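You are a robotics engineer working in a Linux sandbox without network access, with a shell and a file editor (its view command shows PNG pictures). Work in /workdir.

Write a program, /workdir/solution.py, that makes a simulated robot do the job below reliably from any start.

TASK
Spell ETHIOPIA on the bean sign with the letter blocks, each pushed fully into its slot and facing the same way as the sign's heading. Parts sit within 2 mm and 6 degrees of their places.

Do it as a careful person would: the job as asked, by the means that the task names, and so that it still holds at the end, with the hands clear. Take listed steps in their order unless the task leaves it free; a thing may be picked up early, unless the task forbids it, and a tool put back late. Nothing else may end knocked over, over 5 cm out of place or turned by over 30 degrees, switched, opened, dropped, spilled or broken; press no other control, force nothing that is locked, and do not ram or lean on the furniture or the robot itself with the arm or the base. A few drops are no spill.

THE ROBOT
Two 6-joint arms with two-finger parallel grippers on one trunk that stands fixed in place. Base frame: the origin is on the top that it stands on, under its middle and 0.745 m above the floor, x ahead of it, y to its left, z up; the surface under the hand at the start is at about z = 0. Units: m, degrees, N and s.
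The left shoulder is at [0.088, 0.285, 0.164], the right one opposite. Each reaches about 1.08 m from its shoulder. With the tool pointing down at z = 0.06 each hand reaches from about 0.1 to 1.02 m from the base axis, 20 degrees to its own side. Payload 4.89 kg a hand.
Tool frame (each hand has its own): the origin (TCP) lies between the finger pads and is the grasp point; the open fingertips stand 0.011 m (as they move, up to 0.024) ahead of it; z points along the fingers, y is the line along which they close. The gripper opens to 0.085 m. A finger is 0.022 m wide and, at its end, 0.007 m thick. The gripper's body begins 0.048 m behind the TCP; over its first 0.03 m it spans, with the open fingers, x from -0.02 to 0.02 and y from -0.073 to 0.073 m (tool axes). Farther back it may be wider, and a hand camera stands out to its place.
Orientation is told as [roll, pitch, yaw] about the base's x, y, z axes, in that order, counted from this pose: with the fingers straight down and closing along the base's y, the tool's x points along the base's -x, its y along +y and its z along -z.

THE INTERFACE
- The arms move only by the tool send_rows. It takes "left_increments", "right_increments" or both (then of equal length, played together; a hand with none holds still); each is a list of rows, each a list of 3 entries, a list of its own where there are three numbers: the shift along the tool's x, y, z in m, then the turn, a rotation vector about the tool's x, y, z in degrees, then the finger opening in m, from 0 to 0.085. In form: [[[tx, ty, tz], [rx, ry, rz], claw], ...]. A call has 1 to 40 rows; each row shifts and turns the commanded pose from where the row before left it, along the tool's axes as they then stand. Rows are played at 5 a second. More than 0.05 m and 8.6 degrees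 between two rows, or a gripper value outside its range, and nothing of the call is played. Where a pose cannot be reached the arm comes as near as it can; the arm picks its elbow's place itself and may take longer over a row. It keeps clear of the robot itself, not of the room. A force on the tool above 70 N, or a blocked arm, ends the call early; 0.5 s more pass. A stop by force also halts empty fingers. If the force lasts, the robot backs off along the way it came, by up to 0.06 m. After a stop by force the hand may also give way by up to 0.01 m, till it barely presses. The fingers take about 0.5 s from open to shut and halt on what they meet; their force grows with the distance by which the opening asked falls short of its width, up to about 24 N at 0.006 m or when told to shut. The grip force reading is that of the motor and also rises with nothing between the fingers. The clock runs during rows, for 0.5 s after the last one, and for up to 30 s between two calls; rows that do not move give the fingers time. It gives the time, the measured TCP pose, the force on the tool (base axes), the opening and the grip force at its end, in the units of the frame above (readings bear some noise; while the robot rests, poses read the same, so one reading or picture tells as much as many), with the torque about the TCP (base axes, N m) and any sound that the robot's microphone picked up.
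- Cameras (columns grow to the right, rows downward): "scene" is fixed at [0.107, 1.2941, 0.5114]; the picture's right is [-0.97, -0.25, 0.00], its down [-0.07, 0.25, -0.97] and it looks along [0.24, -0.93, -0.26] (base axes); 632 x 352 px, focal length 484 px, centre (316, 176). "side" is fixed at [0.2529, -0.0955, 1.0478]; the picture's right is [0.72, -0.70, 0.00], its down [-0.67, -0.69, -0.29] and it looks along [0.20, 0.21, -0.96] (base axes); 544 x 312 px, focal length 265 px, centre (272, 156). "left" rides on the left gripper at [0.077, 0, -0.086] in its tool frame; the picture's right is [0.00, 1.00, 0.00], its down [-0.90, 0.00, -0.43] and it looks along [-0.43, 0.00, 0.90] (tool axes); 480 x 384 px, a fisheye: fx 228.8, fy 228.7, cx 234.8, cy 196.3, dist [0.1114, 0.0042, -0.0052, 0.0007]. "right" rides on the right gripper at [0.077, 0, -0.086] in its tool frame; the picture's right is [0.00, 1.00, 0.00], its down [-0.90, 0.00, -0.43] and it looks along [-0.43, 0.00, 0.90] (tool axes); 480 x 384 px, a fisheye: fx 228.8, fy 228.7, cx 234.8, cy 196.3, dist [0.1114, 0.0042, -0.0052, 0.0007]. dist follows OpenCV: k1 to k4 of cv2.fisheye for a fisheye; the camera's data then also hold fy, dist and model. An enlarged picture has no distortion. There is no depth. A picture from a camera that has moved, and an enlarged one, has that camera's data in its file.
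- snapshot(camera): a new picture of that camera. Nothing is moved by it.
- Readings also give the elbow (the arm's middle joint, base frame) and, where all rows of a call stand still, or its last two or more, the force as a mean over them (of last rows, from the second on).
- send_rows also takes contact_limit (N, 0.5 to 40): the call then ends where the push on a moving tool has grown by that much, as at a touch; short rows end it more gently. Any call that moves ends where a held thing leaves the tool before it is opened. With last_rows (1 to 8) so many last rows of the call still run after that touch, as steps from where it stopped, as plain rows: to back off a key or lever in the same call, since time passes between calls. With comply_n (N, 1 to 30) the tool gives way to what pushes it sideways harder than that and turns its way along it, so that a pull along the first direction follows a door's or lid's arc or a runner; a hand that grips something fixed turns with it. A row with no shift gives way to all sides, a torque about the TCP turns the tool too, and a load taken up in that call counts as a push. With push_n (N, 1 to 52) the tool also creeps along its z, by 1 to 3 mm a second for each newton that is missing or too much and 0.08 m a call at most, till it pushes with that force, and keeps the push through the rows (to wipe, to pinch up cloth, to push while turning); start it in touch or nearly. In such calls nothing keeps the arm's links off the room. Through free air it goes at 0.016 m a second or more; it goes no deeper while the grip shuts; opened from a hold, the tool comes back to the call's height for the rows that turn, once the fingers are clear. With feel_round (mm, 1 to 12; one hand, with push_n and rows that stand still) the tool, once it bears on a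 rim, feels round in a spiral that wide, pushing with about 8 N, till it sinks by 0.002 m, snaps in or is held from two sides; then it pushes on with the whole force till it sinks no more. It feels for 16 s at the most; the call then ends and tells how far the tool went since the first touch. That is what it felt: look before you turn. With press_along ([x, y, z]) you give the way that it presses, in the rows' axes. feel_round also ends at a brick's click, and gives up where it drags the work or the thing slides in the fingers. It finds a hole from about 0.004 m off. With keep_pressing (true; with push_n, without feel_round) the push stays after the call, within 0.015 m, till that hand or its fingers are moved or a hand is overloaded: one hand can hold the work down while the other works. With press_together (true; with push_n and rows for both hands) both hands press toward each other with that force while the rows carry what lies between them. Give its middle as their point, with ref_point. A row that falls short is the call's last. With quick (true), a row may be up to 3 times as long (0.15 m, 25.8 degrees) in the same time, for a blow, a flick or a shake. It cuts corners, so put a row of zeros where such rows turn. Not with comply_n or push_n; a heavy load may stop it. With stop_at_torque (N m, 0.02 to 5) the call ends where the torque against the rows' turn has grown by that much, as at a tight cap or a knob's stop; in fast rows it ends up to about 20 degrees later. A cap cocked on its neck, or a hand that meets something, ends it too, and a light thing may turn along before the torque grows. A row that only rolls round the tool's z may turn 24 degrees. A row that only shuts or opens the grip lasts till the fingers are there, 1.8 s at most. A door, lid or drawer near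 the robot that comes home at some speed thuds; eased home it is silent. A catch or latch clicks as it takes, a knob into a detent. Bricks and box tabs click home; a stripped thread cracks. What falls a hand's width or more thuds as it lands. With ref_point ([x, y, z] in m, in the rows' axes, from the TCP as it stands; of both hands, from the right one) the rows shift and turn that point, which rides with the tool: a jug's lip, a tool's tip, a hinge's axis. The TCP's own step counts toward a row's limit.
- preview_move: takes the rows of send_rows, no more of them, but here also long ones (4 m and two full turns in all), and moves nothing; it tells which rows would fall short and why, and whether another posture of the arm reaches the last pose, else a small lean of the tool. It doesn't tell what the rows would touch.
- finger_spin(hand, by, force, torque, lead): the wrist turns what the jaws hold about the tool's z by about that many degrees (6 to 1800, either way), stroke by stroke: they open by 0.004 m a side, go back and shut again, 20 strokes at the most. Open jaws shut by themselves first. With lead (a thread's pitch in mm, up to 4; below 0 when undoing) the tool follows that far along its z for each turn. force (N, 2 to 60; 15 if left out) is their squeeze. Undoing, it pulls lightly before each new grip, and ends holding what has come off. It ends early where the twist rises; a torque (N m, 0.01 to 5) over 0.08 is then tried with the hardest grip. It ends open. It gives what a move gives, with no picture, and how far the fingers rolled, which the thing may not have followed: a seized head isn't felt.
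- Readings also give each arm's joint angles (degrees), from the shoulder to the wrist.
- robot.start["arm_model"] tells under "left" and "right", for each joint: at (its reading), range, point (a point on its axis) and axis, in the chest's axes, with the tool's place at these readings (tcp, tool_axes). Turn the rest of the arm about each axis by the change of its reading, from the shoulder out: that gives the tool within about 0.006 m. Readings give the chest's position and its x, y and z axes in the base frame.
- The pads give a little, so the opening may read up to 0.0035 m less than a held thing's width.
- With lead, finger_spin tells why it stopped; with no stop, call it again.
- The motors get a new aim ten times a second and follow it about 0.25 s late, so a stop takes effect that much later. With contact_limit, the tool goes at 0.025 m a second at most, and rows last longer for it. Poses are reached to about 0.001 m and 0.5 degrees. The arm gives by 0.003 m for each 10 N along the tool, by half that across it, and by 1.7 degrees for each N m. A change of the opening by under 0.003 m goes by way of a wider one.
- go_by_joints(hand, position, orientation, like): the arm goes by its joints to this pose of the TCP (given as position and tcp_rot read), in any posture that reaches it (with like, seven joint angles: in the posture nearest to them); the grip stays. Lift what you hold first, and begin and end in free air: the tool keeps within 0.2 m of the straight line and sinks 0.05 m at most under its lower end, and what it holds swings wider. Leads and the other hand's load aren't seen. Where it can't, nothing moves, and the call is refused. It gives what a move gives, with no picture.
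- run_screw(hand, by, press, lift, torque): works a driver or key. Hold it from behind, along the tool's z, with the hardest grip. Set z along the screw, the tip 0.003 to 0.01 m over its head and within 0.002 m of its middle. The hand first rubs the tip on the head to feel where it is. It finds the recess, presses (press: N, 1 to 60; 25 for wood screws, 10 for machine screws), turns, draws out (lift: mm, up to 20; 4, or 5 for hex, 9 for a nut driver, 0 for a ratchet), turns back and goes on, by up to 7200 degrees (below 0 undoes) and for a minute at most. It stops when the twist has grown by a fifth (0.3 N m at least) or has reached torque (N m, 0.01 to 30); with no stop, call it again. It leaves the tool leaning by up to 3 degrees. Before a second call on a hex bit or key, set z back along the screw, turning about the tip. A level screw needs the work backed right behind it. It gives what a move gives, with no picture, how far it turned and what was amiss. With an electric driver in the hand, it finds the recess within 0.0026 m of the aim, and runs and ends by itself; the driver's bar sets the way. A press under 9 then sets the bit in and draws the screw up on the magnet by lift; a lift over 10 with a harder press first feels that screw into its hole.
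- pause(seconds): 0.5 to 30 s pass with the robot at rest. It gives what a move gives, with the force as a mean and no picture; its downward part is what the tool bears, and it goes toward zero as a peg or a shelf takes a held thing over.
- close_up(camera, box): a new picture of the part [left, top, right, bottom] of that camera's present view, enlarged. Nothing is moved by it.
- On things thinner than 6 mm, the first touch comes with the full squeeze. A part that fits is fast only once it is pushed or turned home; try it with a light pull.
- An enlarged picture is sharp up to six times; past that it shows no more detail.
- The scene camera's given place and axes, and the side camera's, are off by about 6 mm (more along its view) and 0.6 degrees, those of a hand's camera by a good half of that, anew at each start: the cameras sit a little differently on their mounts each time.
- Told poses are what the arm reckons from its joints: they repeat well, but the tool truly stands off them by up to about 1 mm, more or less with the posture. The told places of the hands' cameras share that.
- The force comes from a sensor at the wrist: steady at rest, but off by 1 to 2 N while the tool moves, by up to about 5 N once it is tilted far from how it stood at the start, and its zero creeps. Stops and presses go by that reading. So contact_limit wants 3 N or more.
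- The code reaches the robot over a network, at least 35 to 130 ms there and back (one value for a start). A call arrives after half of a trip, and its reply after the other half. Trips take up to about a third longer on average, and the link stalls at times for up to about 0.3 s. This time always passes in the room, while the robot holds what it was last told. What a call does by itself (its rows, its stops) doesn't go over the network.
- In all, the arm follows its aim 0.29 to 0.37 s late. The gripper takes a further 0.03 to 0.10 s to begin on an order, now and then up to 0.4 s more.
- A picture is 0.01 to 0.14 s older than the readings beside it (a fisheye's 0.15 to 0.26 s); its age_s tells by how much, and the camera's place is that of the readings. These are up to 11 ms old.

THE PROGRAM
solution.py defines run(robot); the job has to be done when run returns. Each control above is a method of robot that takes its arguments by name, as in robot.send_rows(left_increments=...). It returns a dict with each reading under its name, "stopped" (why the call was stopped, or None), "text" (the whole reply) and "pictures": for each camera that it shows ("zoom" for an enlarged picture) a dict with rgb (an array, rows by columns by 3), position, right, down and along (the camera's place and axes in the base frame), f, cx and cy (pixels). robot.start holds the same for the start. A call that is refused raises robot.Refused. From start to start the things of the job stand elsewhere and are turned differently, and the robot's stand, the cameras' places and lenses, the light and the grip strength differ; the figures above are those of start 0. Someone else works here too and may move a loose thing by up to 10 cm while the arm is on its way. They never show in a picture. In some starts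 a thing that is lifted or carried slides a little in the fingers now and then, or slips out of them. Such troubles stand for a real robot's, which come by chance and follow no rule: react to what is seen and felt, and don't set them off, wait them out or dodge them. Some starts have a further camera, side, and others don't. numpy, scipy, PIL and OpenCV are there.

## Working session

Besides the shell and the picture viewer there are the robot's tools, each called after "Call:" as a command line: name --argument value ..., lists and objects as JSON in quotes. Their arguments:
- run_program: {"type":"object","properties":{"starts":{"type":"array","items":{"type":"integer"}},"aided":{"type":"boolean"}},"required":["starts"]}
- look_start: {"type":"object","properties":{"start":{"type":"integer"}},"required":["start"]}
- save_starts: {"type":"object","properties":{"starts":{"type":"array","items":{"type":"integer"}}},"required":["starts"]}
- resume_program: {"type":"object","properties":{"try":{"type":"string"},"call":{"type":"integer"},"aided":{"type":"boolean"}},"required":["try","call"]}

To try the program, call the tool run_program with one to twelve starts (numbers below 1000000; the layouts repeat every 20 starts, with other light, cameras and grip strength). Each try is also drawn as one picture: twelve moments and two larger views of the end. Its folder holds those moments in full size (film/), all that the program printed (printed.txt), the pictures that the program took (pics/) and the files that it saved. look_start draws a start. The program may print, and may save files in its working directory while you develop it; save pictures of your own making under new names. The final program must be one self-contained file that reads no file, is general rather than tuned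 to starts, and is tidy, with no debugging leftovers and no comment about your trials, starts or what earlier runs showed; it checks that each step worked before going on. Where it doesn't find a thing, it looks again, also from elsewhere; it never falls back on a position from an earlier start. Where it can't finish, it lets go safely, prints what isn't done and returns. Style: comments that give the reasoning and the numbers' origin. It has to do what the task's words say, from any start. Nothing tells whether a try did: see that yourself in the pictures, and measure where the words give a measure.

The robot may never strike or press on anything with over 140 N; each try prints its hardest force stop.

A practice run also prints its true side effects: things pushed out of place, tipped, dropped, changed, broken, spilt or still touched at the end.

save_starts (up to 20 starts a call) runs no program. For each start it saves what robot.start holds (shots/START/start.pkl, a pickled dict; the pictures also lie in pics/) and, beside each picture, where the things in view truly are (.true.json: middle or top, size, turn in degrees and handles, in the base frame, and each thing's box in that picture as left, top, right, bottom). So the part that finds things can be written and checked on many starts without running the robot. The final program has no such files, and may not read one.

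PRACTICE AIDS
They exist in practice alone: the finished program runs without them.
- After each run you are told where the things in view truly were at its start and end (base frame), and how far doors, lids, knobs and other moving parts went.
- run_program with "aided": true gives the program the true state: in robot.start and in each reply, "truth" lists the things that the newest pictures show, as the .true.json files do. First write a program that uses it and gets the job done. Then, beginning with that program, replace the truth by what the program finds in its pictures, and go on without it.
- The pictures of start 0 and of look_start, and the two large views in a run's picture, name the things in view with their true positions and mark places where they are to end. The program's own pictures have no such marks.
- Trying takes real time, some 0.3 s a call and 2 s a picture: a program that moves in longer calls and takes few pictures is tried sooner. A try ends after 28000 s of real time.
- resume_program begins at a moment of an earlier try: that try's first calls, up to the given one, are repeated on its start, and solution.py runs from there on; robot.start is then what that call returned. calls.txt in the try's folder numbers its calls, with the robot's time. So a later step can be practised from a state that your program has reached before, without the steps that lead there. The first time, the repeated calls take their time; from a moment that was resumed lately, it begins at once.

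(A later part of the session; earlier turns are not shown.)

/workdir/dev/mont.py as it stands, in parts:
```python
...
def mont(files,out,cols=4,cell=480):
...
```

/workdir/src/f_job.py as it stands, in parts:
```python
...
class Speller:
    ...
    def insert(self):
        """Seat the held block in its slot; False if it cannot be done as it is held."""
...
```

View /tmp/m.png

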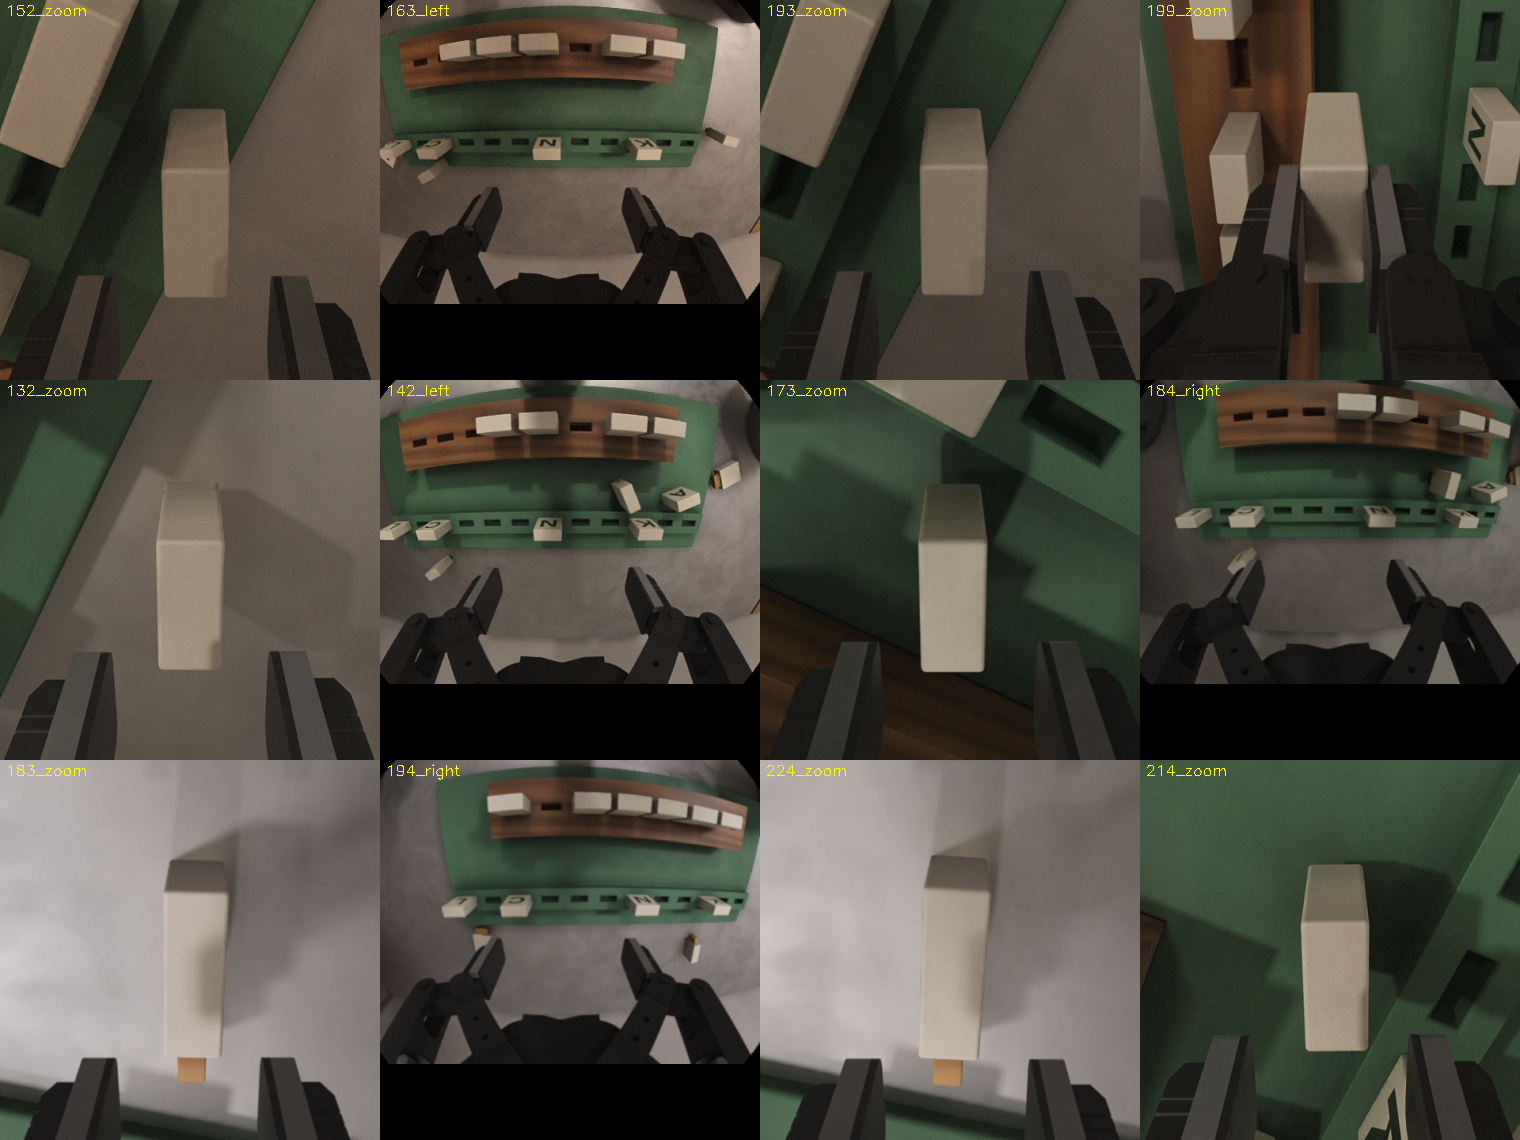

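```bash
cd /workdir; python3 -c "import solution"; md5sum solution.py; cp solution.py /tmp/final_v2.py
```

```text
9e3cc7c3dd986c8f81f4d280be9250e5  solution.py
```

Call:
run_program --starts '[100,110,111,112,113,114,115,116,117,118,119]'

```text
start 100: the program ran to its end; ended at 813 s after 396 calls; force stops 0; side effects: none; picture: runs/017_start100/film.png
truly, at the start (base frame, m): letter e block middle [0.517, -0.028, 0.018], turned 50.0 degrees; letter t block middle [0.514, 0.076, 0.018], turned -25.0 degrees; letter h block middle [0.504, 0.26, 0.008], turned -75.0 degrees; letter i block middle [0.348, 0.128, 0.041], turned 161.0 degrees; letter o block middle [0.347, 0.174, 0.041], turned 112.0 degrees; letter p block middle [0.359, 0.307, 0.041], turned 140.0 degrees; letter i block middle [0.515, -0.098, 0.008], turned 101.0 degrees; letter a block middle [0.522, 0.154, 0.008], turned 77.0 degrees; letter c block middle [0.405, -0.136, 0.045], turned -90.0 degrees; letter n block middle [0.405, 0.048, 0.045], turned -90.0 degrees; letter l block middle [0.405, -0.228, 0.045], turned -90.0 degrees; green parts board middle [0.335, 0.025, 0.014], turned -90.0 degrees; letter k block middle [0.405, 0.186, 0.045], turned -90.0 degrees; bean sign middle [0.275, 0.025, 0.035], turned -90.0 degrees
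truly, at the end (base frame, m): letter e block middle [0.275, 0.175, 0.074], turned -90.0 degrees; letter t block middle [0.275, 0.133, 0.074], turned -90.0 degrees; letter h block middle [0.276, 0.09, 0.074], turned -90.0 degrees; letter i block middle [0.275, 0.046, 0.074], turned -90.0 degrees; letter o block middle [0.275, 0.003, 0.074], turned -90.0 degrees; letter p block middle [0.275, -0.04, 0.074], turned -90.0 degrees; letter i block middle [0.275, -0.083, 0.074], turned -90.0 degrees; letter a block middle [0.276, -0.126, 0.074], turned -90.0 degrees
Looking again: stopped in row 15 (right hand): the held thing left the tool; the commanded pose is now the measured one
Looking again: the left fingers met something on their way to a block
Looking again: stopped in row 19 (right hand): the held thing left the tool; the commanded pose is now the measured one
ETHIOPIA is spelt and has been read back from the sign.

start 110: the program ran to its end; ended at 366 s after 205 calls; force stops 0; side effects: none; picture: runs/017_start110/film.png
truly, at the start (base frame, m): letter e block middle [0.369, -0.002, 0.041], turned -64.0 degrees; letter t block middle [0.503, -0.193, 0.029], turned 125.0 degrees; letter h block middle [0.487, 0.192, 0.029], turned -98.0 degrees; letter i block middle [0.343, 0.31, 0.041], turned 176.0 degrees; letter o block middle [0.472, -0.017, 0.029], turned -41.0 degrees; letter p block middle [0.458, 0.356, 0.029], turned -156.0 degrees; letter i block middle [0.474, -0.124, 0.029], turned -108.0 degrees; letter a block middle [0.312, 0.256, 0.041], turned -34.0 degrees; letter k block middle [0.405, 0.186, 0.045], turned -90.0 degrees; letter c block middle [0.405, -0.136, 0.045], turned -90.0 degrees; letter l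 block middle [0.405, -0.228, 0.045], turned -90.0 degrees; letter n block middle [0.405, 0.048, 0.045], turned -90.0 degrees; green parts board middle [0.335, 0.025, 0.014], turned -90.0 degrees; bean sign middle [0.275, 0.025, 0.035], turned -90.0 degrees
truly, at the end (base frame, m): letter e block middle [0.275, 0.175, 0.074], turned -90.0 degrees; letter t block middle [0.275, 0.132, 0.074], turned -90.0 degrees; letter h block middle [0.275, 0.089, 0.074], turned -90.0 degrees; letter i block middle [0.275, -0.082, 0.074], turned -90.0 degrees; letter o block middle [0.275, 0.003, 0.074], turned -90.0 degrees; letter p block middle [0.275, -0.04, 0.074], turned -90.0 degrees; letter i block middle [0.275, 0.046, 0.074], turned -90.0 degrees; letter a block middle [0.275, -0.126, 0.074], turned -90.0 degrees
ETHIOPIA is spelt and has been read back from the sign.

start 111: the program ran to its end; ended at 352 s after 221 calls; force stops 0; side effects: none; picture: runs/017_start111/film.png
truly, at the start (base frame, m): letter e block middle [0.502, 0.212, 0.029], turned -99.0 degrees; letter t block middle [0.477, -0.069, 0.029], turned -168.0 degrees; letter h block middle [0.337, -0.108, 0.041], turned 85.0 degrees; letter i block middle [0.496, -0.166, 0.008], turned 53.0 degrees; letter o block middle [0.482, 0.093, 0.029], turned -70.0 degrees; letter p block middle [0.366, 0.348, 0.029], turned -112.0 degrees; letter i block middle [0.471, -0.216, 0.029], turned -88.0 degrees; letter a block middle [0.429, 0.35, 0.029], turned -133.0 degrees; letter k block middle [0.405, 0.186, 0.045], turned -90.0 degrees; letter l block middle [0.405, -0.228, 0.045], turned -90.0 degrees; letter c block middle [0.405, -0.136, 0.045], turned -90.0 degrees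; letter n block middle [0.405, 0.048, 0.045], turned -90.0 degrees; green parts board middle [0.335, 0.025, 0.014], turned -90.0 degrees; bean sign middle [0.275, 0.025, 0.035], turned -90.0 degrees
truly, at the end (base frame, m): letter e block middle [0.275, 0.175, 0.074], turned -90.0 degrees; letter t block middle [0.275, 0.132, 0.074], turned -90.0 degrees; letter h block middle [0.275, 0.089, 0.074], turned -90.0 degrees; letter i block middle [0.276, -0.083, 0.074], turned -90.0 degrees; letter o block middle [0.276, 0.003, 0.074], turned -90.0 degrees; letter p block middle [0.275, -0.04, 0.074], turned -90.0 degrees; letter i block middle [0.275, 0.046, 0.074], turned -90.0 degrees; letter a block middle [0.275, -0.126, 0.074], turned -90.0 degrees
ETHIOPIA is spelt and has been read back from the sign.

start 112: the program ran to its end; ended at 394 s after 212 calls; force stops 0; side effects: none; picture: runs/017_start112/film.png
truly, at the start (base frame, m): letter e block middle [0.43, -0.113, 0.029], turned -149.0 degrees; letter t block middle [0.45, 0.135, 0.029], turned 158.0 degrees; letter h block middle [0.312, 0.074, 0.041], turned 75.0 degrees; letter i block middle [0.441, 0.314, 0.029], turned -128.0 degrees; letter o block middle [0.428, 0.077, 0.029], turned 70.0 degrees; letter p block middle [0.328, 0.406, 0.041], turned 71.0 degrees; letter i block middle [0.469, 0.052, 0.008], turned -79.0 degrees; letter a block middle [0.276, 0.389, 0.041], turned 38.0 degrees; letter l block middle [0.355, -0.128, 0.045], turned -90.0 degrees; letter c block middle [0.355, -0.036, 0.045], turned -90.0 degrees; letter k block middle [0.355, 0.286, 0.045], turned -90.0 degrees; letter n block middle [0.355, 0.148, 0.045], turned -90.0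 degrees
truly, at the end (base frame, m): letter e block middle [0.226, 0.275, 0.074], turned -90.0 degrees; letter t block middle [0.226, 0.233, 0.074], turned -90.0 degrees; letter h block middle [0.226, 0.189, 0.074], turned -90.0 degrees; letter i block middle [0.226, 0.146, 0.074], turned -90.0 degrees; letter o block middle [0.226, 0.103, 0.074], turned -90.0 degrees; letter p block middle [0.226, 0.06, 0.074], turned -90.0 degrees; letter i block middle [0.225, 0.017, 0.074], turned -90.0 degrees; letter a block middle [0.226, -0.026, 0.074], turned -90.0 degrees
ETHIOPIA is spelt and has been read back from the sign.

start 113: the program ran to its end; ended at 432 s after 231 calls; force stops 0; side effects: none; picture: runs/017_start113/film.png
truly, at the start (base frame, m): letter e block middle [0.355, 0.111, 0.041], turned 29.0 degrees; letter t block middle [0.308, 0.202, 0.041], turned 17.0 degrees; letter h block middle [0.517, 0.099, 0.018], turned -135.0 degrees; letter i block middle [0.35, -0.157, 0.041], turned 63.0 degrees; letter o block middle [0.49, 0.127, 0.029], turned 161.0 degrees; letter p block middle [0.463, 0.311, 0.008], turned 177.0 degrees; letter i block middle [0.48, 0.013, 0.029], turned 56.0 degrees; letter a block middle [0.338, 0.05, 0.041], turned 115.0 degrees; letter n block middle [0.405, -0.002, 0.045], turned -90.0 degrees; letter c block middle [0.405, -0.186, 0.045], turned -90.0 degrees; letter l block middle [0.405, -0.278, 0.045], turned -90.0 degrees; green parts board middle [0.335, -0.025, 0.014], turned -90.0 degrees; letter k block middle [0.405, 0.136, 0.045], turned -90.0 degrees; bean sign middle [0.275, -0.025, 0.035], turned -90.0 degrees
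truly, at the end (base frame, m): letter e block middle [0.276, 0.125, 0.074], turned -90.0 degrees; letter t block middle [0.275, 0.082, 0.074], turned -90.0 degrees; letter h block middle [0.276, 0.04, 0.074], turned -90.0 degrees; letter i block middle [0.276, -0.003, 0.074], turned -90.0 degrees; letter o block middle [0.275, -0.046, 0.074], turned -90.0 degrees; letter p block middle [0.276, -0.09, 0.074], turned -90.0 degrees; letter i block middle [0.275, -0.132, 0.074], turned -90.0 degrees; letter a block middle [0.276, -0.175, 0.074], turned -90.0 degrees
ETHIOPIA is spelt and has been read back from the sign.

start 114: the program ran to its end; ended at 396 s after 235 calls; force stops 0; side effects: none; picture: runs/017_start114/film.png
truly, at the start (base frame, m): letter e block middle [0.476, 0.215, 0.029], turned 146.0 degrees; letter t block middle [0.492, 0.094, 0.029], turned 133.0 degrees; letter h block middle [0.499, 0.361, 0.008], turned 103.0 degrees; letter i block middle [0.45, -0.044, 0.041], turned -30.0 degrees; letter o block middle [0.442, -0.252, 0.008], turned -7.0 degrees; letter p block middle [0.341, 0.301, 0.041], turned -39.0 degrees; letter i block middle [0.337, -0.195, 0.041], turned 12.0 degrees; letter a block middle [0.449, 0.28, 0.041], turned -19.0 degrees; letter k block middle [0.405, 0.236, 0.045], turned -90.0 degrees; letter n block middle [0.405, 0.098, 0.045], turned -90.0 degrees; letter l block middle [0.405, -0.178, 0.045], turned -90.0 degrees; letter c block middle [0.405, -0.086, 0.045], turned -90.0 degrees; green parts board middle [0.335, 0.075, 0.014], turned -90.0 degrees; bean sign middle [0.275, 0.075, 0.035], turned -90.0 degrees
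truly, at the end (base frame, m): letter e block middle [0.275, 0.225, 0.074], turned -90.0 degrees; letter t block middle [0.275, 0.182, 0.074], turned -90.0 degrees; letter h block middle [0.275, 0.139, 0.074], turned -90.0 degrees; letter i block middle [0.275, 0.096, 0.074], turned -90.0 degrees; letter o block middle [0.275, 0.053, 0.074], turned -90.0 degrees; letter p block middle [0.275, 0.011, 0.074], turned -90.0 degrees; letter i block middle [0.275, -0.032, 0.074], turned -90.0 degrees; letter a block middle [0.275, -0.076, 0.074], turned -90.0 degrees
ETHIOPIA is spelt and has been read back from the sign.

start 115: the program ran to its end; ended at 355 s after 216 calls; force stops 0; side effects: none; picture: runs/017_start115/film.png
truly, at the start (base frame, m): letter e block middle [0.455, -0.291, 0.041], turned 93.0 degrees; letter t block middle [0.447, -0.234, 0.041], turned 158.0 degrees; letter h block middle [0.496, -0.207, 0.029], turned -127.0 degrees; letter i block middle [0.439, -0.019, 0.041], turned 90.0 degrees; letter o block middle [0.479, 0.076, 0.029], turned 153.0 degrees; letter p block middle [0.345, 0.055, 0.041], turned 46.0 degrees; letter i block middle [0.36, -0.187, 0.041], turned -131.0 degrees; letter a block middle [0.437, 0.307, 0.029], turned -23.0 degrees; letter l block middle [0.405, -0.278, 0.045], turned -90.0 degrees; letter n block middle [0.405, -0.002, 0.045], turned -90.0 degrees; letter c block middle [0.405, -0.186, 0.045], turned -90.0 degrees; letter k block middle [0.405, 0.136, 0.045], turned -90.0 degrees; bean sign middle [0.275, -0.025, 0.035], turned -90.0 degrees; green parts board middle [0.335, -0.025, 0.014], turned -90.0 degrees
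truly, at the end (base frame, m): letter e block middle [0.275, 0.126, 0.074], turned -90.0 degrees; letter t block middle [0.275, 0.082, 0.074], turned -90.0 degrees; letter h block middle [0.275, 0.039, 0.074], turned -90.0 degrees; letter i block middle [0.275, -0.132, 0.074], turned -90.0 degrees; letter o block middle [0.275, -0.046, 0.074], turned -90.0 degrees; letter p block middle [0.275, -0.09, 0.074], turned -90.0 degrees; letter i block middle [0.275, -0.004, 0.074], turned -90.0 degrees; letter a block middle [0.275, -0.176, 0.074], turned -90.0 degrees
ETHIOPIA is spelt and has been read back from the sign.

start 116: the program ran to its end; ended at 442 s after 230 calls; force stops 0; side effects: none; picture: runs/017_start116/film.png
truly, at the start (base frame, m): letter e block middle [0.343, 0.475, 0.008], turned 21.0 degrees; letter t block middle [0.444, 0.282, 0.029], turned 95.0 degrees; letter h block middle [0.433, 0.412, 0.029], turned -46.0 degrees; letter i block middle [0.407, 0.223, 0.041], turned 132.0 degrees; letter o block middle [0.469, -0.037, 0.018], turned 172.0 degrees; letter p block middle [0.279, 0.387, 0.041], turned 61.0 degrees; letter i block middle [0.291, -0.129, 0.041], turned 57.0 degrees; letter a block middle [0.444, 0.343, 0.029], turned 130.0 degrees; letter c block middle [0.355, -0.036, 0.045], turned -90.0 degrees; letter l block middle [0.355, -0.128, 0.045], turned -90.0 degrees; letter n block middle [0.355, 0.148, 0.045], turned -90.0 degrees; letter k block middle [0.355, 0.286, 0.045], turned -90.0 degrees; bean sign middle [0.225, 0.125, 0.035], turned -90.0 degrees; green parts board middle [0.285, 0.125, 0.014], turned -90.0 degrees
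truly, at the end (base frame, m): letter e block middle [0.225, 0.275, 0.074], turned -90.0 degrees; letter t block middle [0.225, 0.232, 0.074], turned -90.0 degrees; letter h block middle [0.226, 0.189, 0.074], turned -90.0 degrees; letter i block middle [0.225, 0.146, 0.074], turned -90.0 degrees; letter o block middle [0.226, 0.103, 0.074], turned -90.0 degrees; letter p block middle [0.225, 0.06, 0.074], turned -90.0 degrees; letter i block middle [0.225, 0.017, 0.074], turned -90.0 degrees; letter a block middle [0.226, -0.026, 0.074], turned -90.0 degrees
ETHIOPIA is spelt and has been read back from the sign.

start 117: the program ran to its end; ended at 391 s after 222 calls; force stops 0; side effects: none; picture: runs/017_start117/film.png
truly, at the start (base frame, m): letter e block middle [0.399, -0.185, 0.008], turned -97.0 degrees; letter t block middle [0.26, -0.046, 0.041], turned 16.0 degrees; letter h block middle [0.406, -0.087, 0.018], turned -35.0 degrees; letter i block middle [0.4, 0.087, 0.029], turned 30.0 degrees; letter o block middle [0.259, -0.202, 0.041], turned -117.0 degrees; letter p block middle [0.385, 0.139, 0.029], turned 65.0 degrees; letter i block middle [0.266, -0.005, 0.041], turned 169.0 degrees; letter a block middle [0.226, 0.277, 0.041], turned -3.0 degrees; letter n block middle [0.305, 0.048, 0.045], turned -90.0 degrees; letter k block middle [0.305, 0.186, 0.045], turned -90.0 degrees; letter l block middle [0.305, -0.228, 0.045], turned -90.0 degrees; letter c block middle [0.305, -0.136, 0.045], turned -90.0 degrees; green parts board middle [0.235, 0.025, 0.014], turned -90.0 degrees
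truly, at the end (base frame, m): letter e block middle [0.175, 0.176, 0.074], turned -90.0 degrees; letter t block middle [0.175, 0.133, 0.074], turned -90.0 degrees; letter h block middle [0.175, 0.089, 0.074], turned -90.0 degrees; letter i block middle [0.175, 0.046, 0.074], turned -90.0 degrees; letter o block middle [0.175, 0.004, 0.074], turned -90.0 degrees; letter p block middle [0.175, -0.04, 0.074], turned -90.0 degrees; letter i block middle [0.175, -0.082, 0.074], turned -90.0 degrees; letter a block middle [0.175, -0.126, 0.074], turned -90.0 degrees
ETHIOPIA is spelt and has been read back from the sign.

start 118: the program ran to its end; ended at 379 s after 209 calls; force stops 0; side effects: none; picture: runs/017_start118/film.png
truly, at the start (base frame, m): letter e block middle [0.282, 0.354, 0.041], turned 77.0 degrees; letter t block middle [0.291, -0.14, 0.041], turned -162.0 degrees; letter h block middle [0.408, 0.073, 0.041], turned -47.0 degrees; letter i block middle [0.308, 0.303, 0.041], turned 140.0 degrees; letter o block middle [0.31, 0.177, 0.041], turned 64.0 degrees; letter p block middle [0.389, 0.3, 0.041], turned 100.0 degrees; letter i block middle [0.308, -0.07, 0.041], turned -83.0 degrees; letter a block middle [0.441, 0.281, 0.029], turned 115.0 degrees; letter c block middle [0.355, -0.086, 0.045], turned -90.0 degrees; letter l block middle [0.355, -0.178, 0.045], turned -90.0 degrees; letter n block middle [0.355, 0.098, 0.045], turned -90.0 degrees; green parts board middle [0.285, 0.075, 0.014], turned -90.0 degrees; letter k block middle [0.355, 0.236, 0.045], turned -90.0 degrees
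truly, at the end (base frame, m): letter e block middle [0.225, 0.226, 0.074], turned -90.0 degrees; letter t block middle [0.225, 0.183, 0.074], turned -90.0 degrees; letter h block middle [0.226, 0.14, 0.074], turned -90.0 degrees; letter i block middle [0.225, 0.097, 0.074], turned -90.0 degrees; letter o block middle [0.225, 0.053, 0.074], turned -90.0 degrees; letter p block middle [0.225, 0.01, 0.074], turned -90.0 degrees; letter i block middle [0.225, -0.032, 0.074], turned -90.0 degrees; letter a block middle [0.226, -0.075, 0.074], turned -90.0 degrees
ETHIOPIA is spelt and has been read back from the sign.

start 119: the program ran to its end; ended at 455 s after 259 calls; force stops 0; side effects: none; picture: runs/017_start119/film.png
truly, at the start (base frame, m): letter e block middle [0.525, 0.306, 0.008], turned 68.0 degrees; letter t block middle [0.517, 0.405, 0.008], turned 127.0 degrees; letter h block middle [0.408, 0.451, 0.029], turned 118.0 degrees; letter i block middle [0.473, 0.109, 0.029], turned -168.0 degrees; letter o block middle [0.454, 0.266, 0.041], turned -162.0 degrees; letter p block middle [0.346, 0.302, 0.041], turned 63.0 degrees; letter i block middle [0.509, -0.043, 0.008], turned 83.0 degrees; letter a block middle [0.474, 0.449, 0.029], turned -85.0 degrees; letter c block middle [0.405, -0.036, 0.045], turned -90.0 degrees; letter n block middle [0.405, 0.148, 0.045], turned -90.0 degrees; letter k block middle [0.405, 0.286, 0.045], turned -90.0 degrees; letter l block middle [0.405, -0.128, 0.045], turned -90.0 degrees; green parts board middle [0.335, 0.125, 0.014], turned -90.0 degrees; bean sign middle [0.275, 0.125, 0.035], turned -90.0 degrees
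truly, at the end (base frame, m): letter e block middle [0.276, 0.276, 0.074], turned -90.0 degrees; letter t block middle [0.275, 0.233, 0.074], turned -90.0 degrees; letter h block middle [0.275, 0.19, 0.074], turned -90.0 degrees; letter i block middle [0.275, 0.147, 0.074], turned -90.0 degrees; letter o block middle [0.275, 0.103, 0.074], turned -90.0 degrees; letter p block middle [0.275, 0.061, 0.074], turned -90.0 degrees; letter i block middle [0.275, 0.018, 0.074], turned -90.0 degrees; letter a block middle [0.275, -0.025, 0.074], turned -90.0 degrees
ETHIOPIA is spelt and has been read back from the sign.
```

```bash
cd /workdir/runs/017_start100; ls pics | grep png | sed 's/.png//' | awk -F_ '$1>200' | tr '\n' ' '; echo; awk '$1>172 && $1<345' calls.txt | awk '{printf "%s:%s:%s ", $1,$2,substr($4,1,2)}' | cut -c1-2600
```

```text
201_right 203_right 205_right 207_right 209_right 212_zoom 218_zoom 220_zoom 229_zoom 230_zoom 239_zoom 242_zoom 247_left 249_left 251_left 254_left 256_left 258_left 260_left 263_right 265_right 267_right 270_right 272_right 274_right 276_right 280_zoom 286_zoom 288_zoom 289_zoom 291_zoom 300_zoom 301_zoom 309_zoom 312_zoom 321_right 323_right 325_right 327_right 329_right 331_right 334_right 337_left 339_left 341_left 343_left 345_left 347_left 349_left 352_zoom 358_zoom 360_zoom 361_zoom 364_zoom 373_zoom 374_zoom 382_zoom 385_zoom 391_zoom 393_zoom 394_zoom 397_zoom 405_zoom 406_zoom 414_zoom 416_zoom 419_zoom 422_zoom 425_zoom 429_zoom 432_zoom 435_zoom 438_zoom 
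173:358.4:se 174:358.5:sn 175:361.0:se 176:361.1:sn 177:363.4:se 178:363.4:sn 179:396.7:se 180:396.8:cl 181:397.9:se 182:400.0:se 183:401.8:se 184:403.9:se 185:412.6:se 186:412.7:cl 187:416.5:se 188:416.5:cl 189:418.1:se 190:420.2:se 191:421.3:se 192:422.4:se 193:424.1:se 194:427.8:se 195:431.7:se 196:431.7:cl 197:431.9:cl 198:433.2:se 199:436.5:se 200:437.6:se 201:439.7:se 202:441.4:se 203:442.9:se 204:444.4:se 205:444.4:cl 206:445.6:se 207:449.1:se 208:449.2:cl 209:450.3:se 210:452.1:se 211:454.2:se 212:458.1:se 213:458.1:sn 214:461.7:se 215:461.7:sn 216:463.8:se 217:463.9:sn 218:467.4:se 219:467.5:sn 220:470.2:se 221:470.2:sn 222:472.4:se 223:472.4:sn 224:475.4:se 225:475.4:sn 226:479.1:se 227:482.8:se 228:482.9:sn 229:486.4:se 230:486.5:sn 231:488.6:se 232:488.6:sn 233:492.1:se 234:492.2:sn 235:494.9:se 236:495.0:sn 237:497.1:se 238:497.1:sn 239:500.1:se 240:500.1:sn 241:531.6:se 242:535.9:se 243:535.9:cl 244:537.0:se 245:539.1:se 246:540.9:se 247:543.0:se 248:547.3:se 249:547.3:cl 250:551.8:se 251:551.9:cl 252:552.0:cl 253:554.0:se 254:554.0:cl 255:555.6:se 256:557.7:se 257:558.8:se 258:559.9:se 259:561.6:se 260:565.5:se 261:569.4:se 262:569.5:cl 263:569.6:cl 264:570.9:se 265:574.2:se 266:575.3:se 267:577.3:se 268:579.0:se 269:580.5:se 270:582.0:se 271:582.0:cl 272:583.3:se 273:586.8:se 274:586.9:cl 275:588.0:se 276:590.1:se 277:591.8:se 278:593.9:se 279:599.0:se 280:600.1:se 281:606.4:se 282:606.5:sn 283:610.0:se 284:610.0:sn 285:612.1:se 286:612.2:sn 287:615.7:se 288:615.8:sn 289:618.5:se 290:618.5:sn 291:620.7:se 292:620.7:sn 293:623.6:se 294:623.7:sn 295:627.2:se 296:630.7:se 297:630.7:sn 298:634.3:se 299:634.3:sn 300:636.4:se 301:636.5:sn 302:640.1:se 303:640.1:sn 304:642.9:se 305:642.9:sn 306:645.0:se 307:645.1:sn 308:648.0:se 309:648.0:sn 310:680.3:se 311:680.4:cl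 312:681.5:se 313:683.6:se 314:685.3:se 315:687.4:se 316:693.8:se 317:693.8:cl 318:698.3:se 319:698.3:cl 320:698.4:cl 321:699.6:se 322:701.5:se 323:701.5:cl 324:703.1:se 325:705.3:se 326:706.4:se 327:707.5:se 328:709.2:se 329:713.1:se 330:717.0:se 331:717.0:cl 332:717.2:cl 333:718.5:se 334:721.8:se 335:722.9:se 336:724.9:se 337:726.5:se 338:728.0:se 339:729.5:se 340:729.6:cl 341:730.8:se 342:733.9:se 343:734.0:cl 344:735.1:se 
```

```bash
cd /workdir/runs/017_start100/pics; ls | grep png | sed 's/.png//' | awk -F_ '$1>150 && $1<=200' | tr '\n' ' '; python3 - <<'E'
import glob,sys,os
sys.path.insert(0,'/workdir/dev'); from mont import mont
f=sorted(glob.glob('*.png'))
z=[x for x in f if 'zoom' in x and 140<int(x[:3])<185][-3:]
s=[x for x in f if 'right' in x and 160<int(x[:3])<200]
mont(z+[s[1]]+['242_zoom.png','249_left.png','280_zoom.png','312_zoom.png','323_right.png','352_zoom.png','385_zoom.png','391_zoom.png'],'/tmp/m.png',4,380)
E
```

```text
152_right 154_right 156_right 159_right 161_right 163_right 165_right 169_left 171_left 173_left 175_left 177_left 179_left 182_left 185_left 187_left 189_left 191_left 193_left 195_left 199_right 
```

View /tmp/m.png

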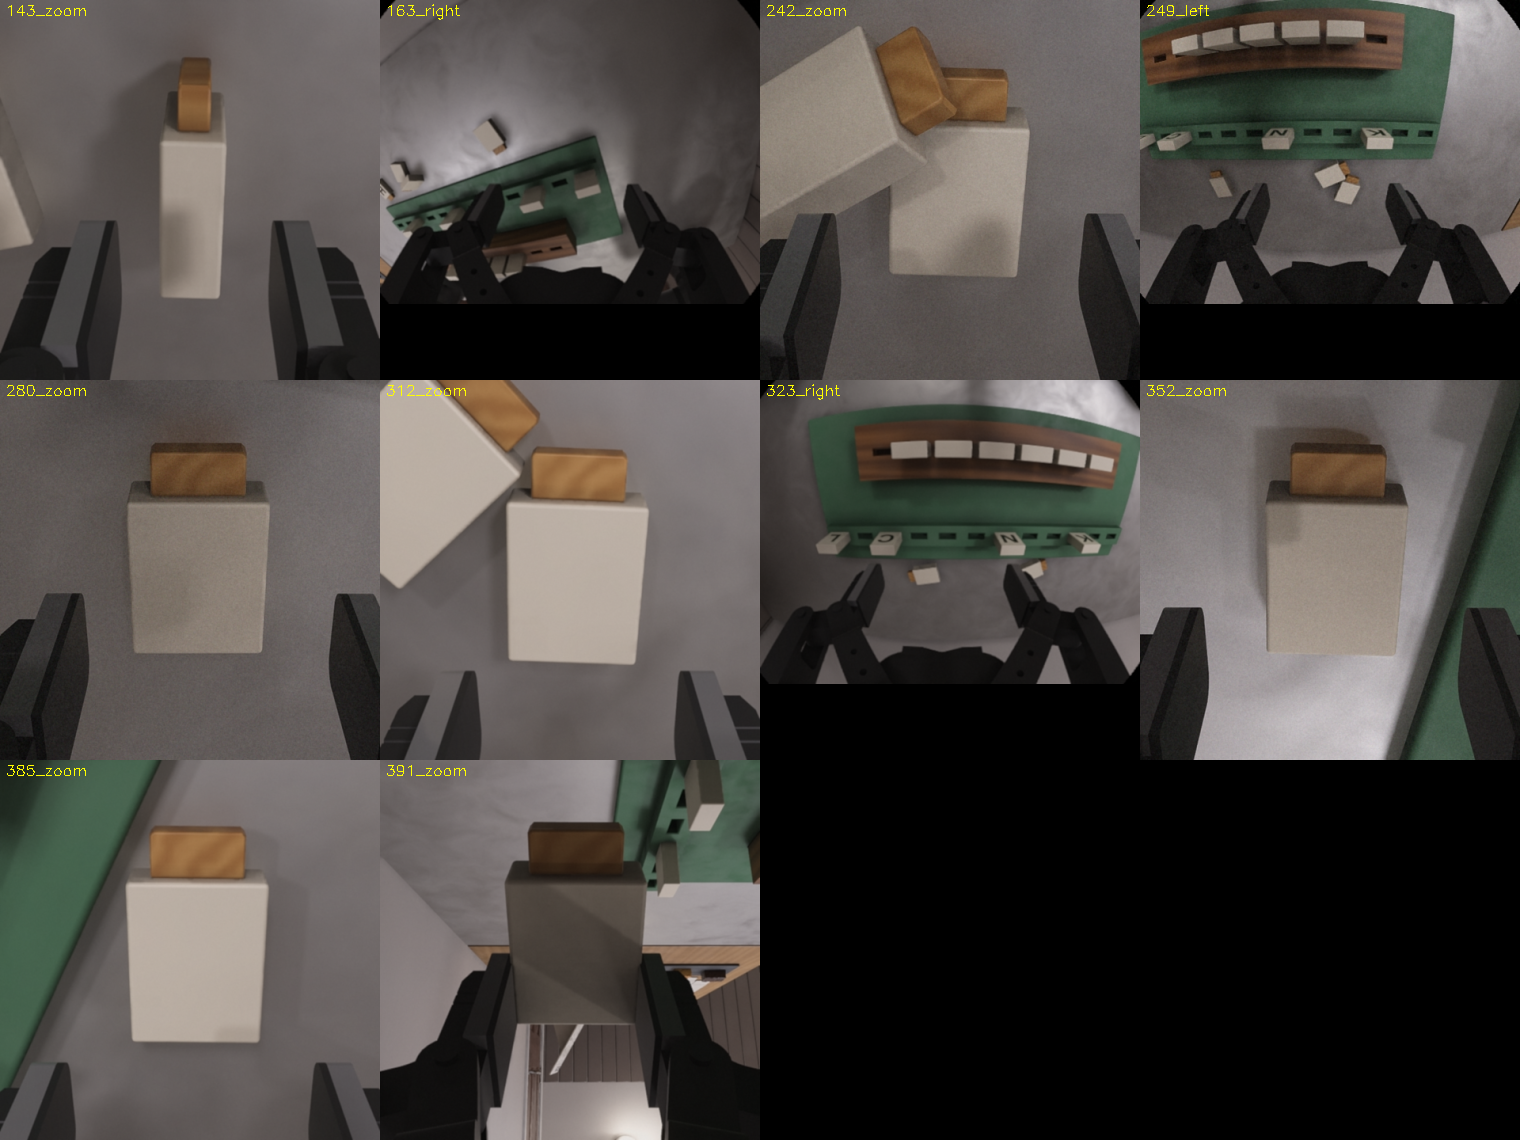

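```bash
cd /workdir; cat src/b_arms.py src/c4_letters.py | grep -v '#DEV$'; grep -n -i -E "truth|open\(|\.load|pickle|trial|earlier|start [0-9]|debug|log\(" solution.py
```

```text
# --------------------------------------------------------------------------
# The arms: kinematics and the room that they take
# --------------------------------------------------------------------------

# Lengths and ranges from robot.start["arm_model"], for the right arm; the left
# one is its mirror image. The ranges are narrowed by a few degrees, and the
# fifth joint is kept 20 degrees from the wrist's singular postures.
ARM_FOOT = np.array([0.06, -0.42, 0.164])
UPPER_ARM, FOREARM, WRIST, HAND = 0.425, 0.392, 0.100, 0.242
SHOULDER_ASIDE, ELBOW_ASIDE, WRIST_ASIDE = 0.138, -0.131, 0.127
JOINT_LOW = np.array([-100, -60, 12, -60, 20, -172])
JOINT_HIGH = np.array([110, 105, 157, 268, 160, 172])
OPEN, SHUT = 0.085, 0.0
MIRROR = {"right": np.array([1, 1, 1]), "left": np.array([1, -1, 1])}

# The idle arm waits with its fingers 0.6 m up, above the other arm's wrist,
# and with its shoulder turned away from the sign.
PARKED = np.array([20.0, -15.0, 55.0, 40.0, 90.0, 20.0])


def forward(hand, joints):
    """The tool's pose, and the arm's corner points from the foot outward."""
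    pan, lift, elbow, bend, tilt, roll = np.radians(joints)
    out = heading(joints[0])
    aside = np.cross(Z, out)

    def leaning(angle):
        return np.sin(angle) * out + np.cos(angle) * Z

    wrist = leaning(lift + elbow - bend + np.pi / 2)
    corners = np.cumsum([ARM_FOOT, SHOULDER_ASIDE * aside, UPPER_ARM * leaning(lift),
                         ELBOW_ASIDE * aside, FOREARM * leaning(lift + elbow),
                         WRIST_ASIDE * aside, WRIST * wrist], axis=0)
    z = np.cos(tilt) * aside - np.sin(tilt) * leaning(lift + elbow - bend)
    x = -np.cos(roll) * wrist - np.sin(roll) * np.cross(z, wrist)
    mirror = MIRROR[hand]
    tool = pose((corners[-1] + HAND * z) * mirror, axes_from(z * mirror, x * mirror))
    return tool, corners * mirror


def inverse(hand, tool):
    """The joints for this pose with the elbow up, or None if out of reach."""
    x, z, position = (tool[:3, column] * MIRROR[hand] for column in (0, 2, 3))
    reach = position - HAND * z - ARM_FOOT
    offset = (SHOULDER_ASIDE + ELBOW_ASIDE + WRIST_ASIDE) / np.hypot(*reach[:2])
    if offset >= 1:
        return None
    pan = np.arctan2(reach[1], reach[0]) - np.arcsin(offset)
    out = heading(np.degrees(pan))
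    pitch = np.arctan2(-z @ out, -z[2])
    wrist = np.cos(pitch) * out - np.sin(pitch) * Z
    far, high = (reach - WRIST * wrist) @ out, (reach - WRIST * wrist)[2]
    cosine = (far ** 2 + high ** 2 - UPPER_ARM ** 2 - FOREARM ** 2) / (2 * UPPER_ARM * FOREARM)
    if abs(cosine) >= 1:
        return None
    elbow = np.arccos(cosine)
    lift = np.arctan2(far, high) - np.arctan2(FOREARM * np.sin(elbow), UPPER_ARM + FOREARM * cosine)
    joints = np.degrees([pan, lift, elbow, lift + elbow - pitch, np.arccos(z @ np.cross(Z, out)),
                         np.arctan2(-x @ np.cross(z, wrist), -x @ wrist)])
    return joints if np.all((JOINT_LOW <= joints) & (joints <= JOINT_HIGH)) else None


def beads(start, end, radius, count):
    """A rod as a string of spheres: rows of x, y, z and radius."""
    return np.column_stack([np.linspace(start, end, count), np.full(count, radius)])


def gap(spheres, others):
    return np.min(cdist(spheres[:, :3], others[:, :3]) - spheres[:, 3:] - others[:, 3])


# The trunk between the arms (foot, bracket, leaning pole) and the links'
# radii are measured in pictures of the robot.
TRUNK = np.vstack([beads([0, 0, 0], [0, 0, 0.04], 0.06, 2),
                   beads([-0.1, -0.012, 0.09], [0.054, -0.012, 0.09], 0.02, 9),
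                   beads([-0.1, 0.012, 0.09], [0.054, 0.012, 0.09], 0.02, 9),
                   beads([-0.02, 0, 0.12], [-0.2, 0, 1.0], 0.03, 24)])


@functools.cache
def hand_spheres(opening):
    """In tool axes: the gripper's body, its knuckles, the camera and the fingers.

    Shut fingers hold a block, which any grip keeps inside of one more sphere."""
    spheres = [beads([0, 0, -0.27], [0, 0, -0.085], 0.044, 6), beads([0, -0.045, -0.06], [0, 0.045, -0.06], 0.03, 4),
               beads([0.05, 0, -0.11], [0.085, 0, -0.1], 0.032, 2)]
    aside = 0.03 if opening == SHUT else opening / 2
    spheres.append(beads([0, -aside, -0.005], [0, aside, -0.005], 0.025, 4))
    return np.vstack(spheres + [[0, 0, 0.028, 0.038]] * (opening == SHUT))


def arm_spheres(hand, joints, opening=OPEN):
    """The spheres of the arm's inner part, forearm, wrist and hand."""
    tool, (foot, shoulder, upper, elbow, wrist1, wrist2, wrist3) = forward(hand, joints)
    inner = np.vstack([beads(foot * [1, 1, 0], foot, 0.07, 4),
                       beads(foot, shoulder + 0.12 * (shoulder - foot), 0.063, 4),
                       beads(shoulder, upper, 0.054, 10),
                       beads(upper + 0.12 * (upper - elbow), elbow, 0.06, 4)])
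    wrist = np.vstack([beads(wrist1 + 0.15 * (wrist1 - wrist2), wrist2, 0.044, 4),
                       beads(wrist2, wrist3, 0.046, 3)])
    own = hand_spheres(opening)
    return inner, beads(elbow, wrist1, 0.044, 10), wrist, np.column_stack([apply(tool, own[:, :3]), own[:, 3]])


# --------------------------------------------------------------------------
# Reading the letters
# --------------------------------------------------------------------------

def arc(middle, half_width, half_height, first, last):
    angles = np.radians(np.linspace(first, last, 20))
    return [(middle[0] + half_width * np.cos(angle), middle[1] + half_height * np.sin(angle)) for angle in angles]


# The strokes' centre lines in mm from the middle of the face, traced from
# close-ups. C, K, L and N are the spare blocks, which must not pass for others.
STROKES = {
    "A": [[(-10, -11), (0, 11), (10, -11)], [(-6, -4.5), (6, -4.5)]],
    "C": [arc((1, 0), 9.5, 11, 35, 325)],
    "E": [[(7.5, 10.5), (-6.5, 10.5), (-6.5, -10.5), (7.5, -10.5)], [(-6.5, 0), (6.5, 0)]],
    "H": [[(-8, 11), (-8, -11)], [(8, 11), (8, -11)], [(-8, 0.5), (8, 0.5)]],
    "I": [[(0, 11), (0, -11)]],
    "K": [[(-8, 11), (-8, -11)], [(7, 11), (-8, -3)], [(-2, 2), (9, -11)]],
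    "L": [[(-6, 11), (-6, -10.5), (7.5, -10.5)]],
    "N": [[(-8, -11), (-8, 11), (8, -11), (8, 11)]],
    "O": [arc((0, 0), 9.7, 11, 0, 360)],
    "P": [[(-7, -11), (-7, 10.5), *arc((1.5, 4.2), 6.3, 6.3, 90, -90), (-7, -2)]],
    "T": [[(-8.5, 10.5), (8.5, 10.5)], [(0, 10.5), (0, -11)]],
}
BLANK = " "


@functools.cache
def glyph(letter):
    """The letter at two pixels a mm, rows running upward; strokes are 4.6 mm wide."""
    canvas = np.zeros((69 * 4, 57 * 4), np.uint8)
    lines = [np.int32(np.array(stroke) * 8 + [57 * 2, 69 * 2]) for stroke in STROKES[letter]]
    cv2.polylines(canvas, lines, False, 255, 37)
    return cv2.resize(np.float32(canvas), (57, 69), interpolation=cv2.INTER_AREA)


def face_of(frame):
    """The frame of a block's -y face: x to the reader's right, y up, z toward him."""
    return frame @ pose([0, -BODY[1], 0], axes_from(-Y, X))


def read_face(views, frame, boxes):
    """The letter on a block's -y face, BLANK, or None if the views leave a doubt."""
    face = face_of(frame)
    grid = plane_grid(face, 0.016, 0.019, 0.0005)   # 2 mm more all round than a glyph
    matches, inks, weights = [], [], []
    for view in views:
        if (view.eye - face[:3, 3]) @ face[:3, 2] <= 0 or not view.sees(grid[8:-8:6, 5:-5:6], boxes).all():
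            continue
        pixels = view.project(grid)
        stretch = np.linalg.inv(pixels[[38, 39], [33, 32]] - pixels[38, 32])   # grid steps for each pixel
        blur = 1.3 * view.blur * np.linalg.norm(stretch, axis=0)
        if blur.max() > 6:   # 3 mm: the bars of an E would merge
            continue
        light = view.at(view.shade, pixels).mean(axis=-1)
        # Ink is what is dark and under 10 mm wide, so shading does not count.
        ink = 1 - np.exp(-cv2.morphologyEx(light, cv2.MORPH_BLACKHAT, np.ones((21, 21), np.uint8)))
        matches.append([cv2.matchTemplate(ink, cv2.GaussianBlur(glyph(letter), (0, 0), blur[0], sigmaY=blur[1]),
                                          cv2.TM_CCOEFF_NORMED).max() for letter in STROKES])
        inks.append(np.percentile(ink[12:-12, 8:-8], 93))   # even an I covers more than the darkest 7 %
        weights.append(1 / (blur.max() ** 2 + 2))
    if not matches:
        return None
    misfits, ink = 1 - np.average(matches, axis=0, weights=weights), np.average(inks, weights=weights)
    best, second = np.sort(misfits)[:2]
    # A bare face has under 0.1 of ink and a sharp letter 0.7. The right glyph
    # misfits by under 0.1 in a close-up, and the next best by 0.15 or more.
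    if ink < 0.12:
        return BLANK
    return list(STROKES)[misfits.argmin()] if ink > 0.2 and best < min(0.2, 0.6 * second) else None


def read_block(block, views, boxes):
    """Note what the views tell of a block, and turn its letter to the -y side."""
    for frame in (block.frame, block.frame @ rotation(Z, 180)):
        reading = read_face(views, frame, boxes)
        if reading == BLANK:
            block.frame, block.blank = frame @ rotation(Z, 180), True
        elif reading:
            block.frame, block.letter = frame, reading
            return


315:        self.shade = np.log(cv2.GaussianBlur(np.float32(picture["rgb"] / tint), (0, 0), self.blur) + 12)
```

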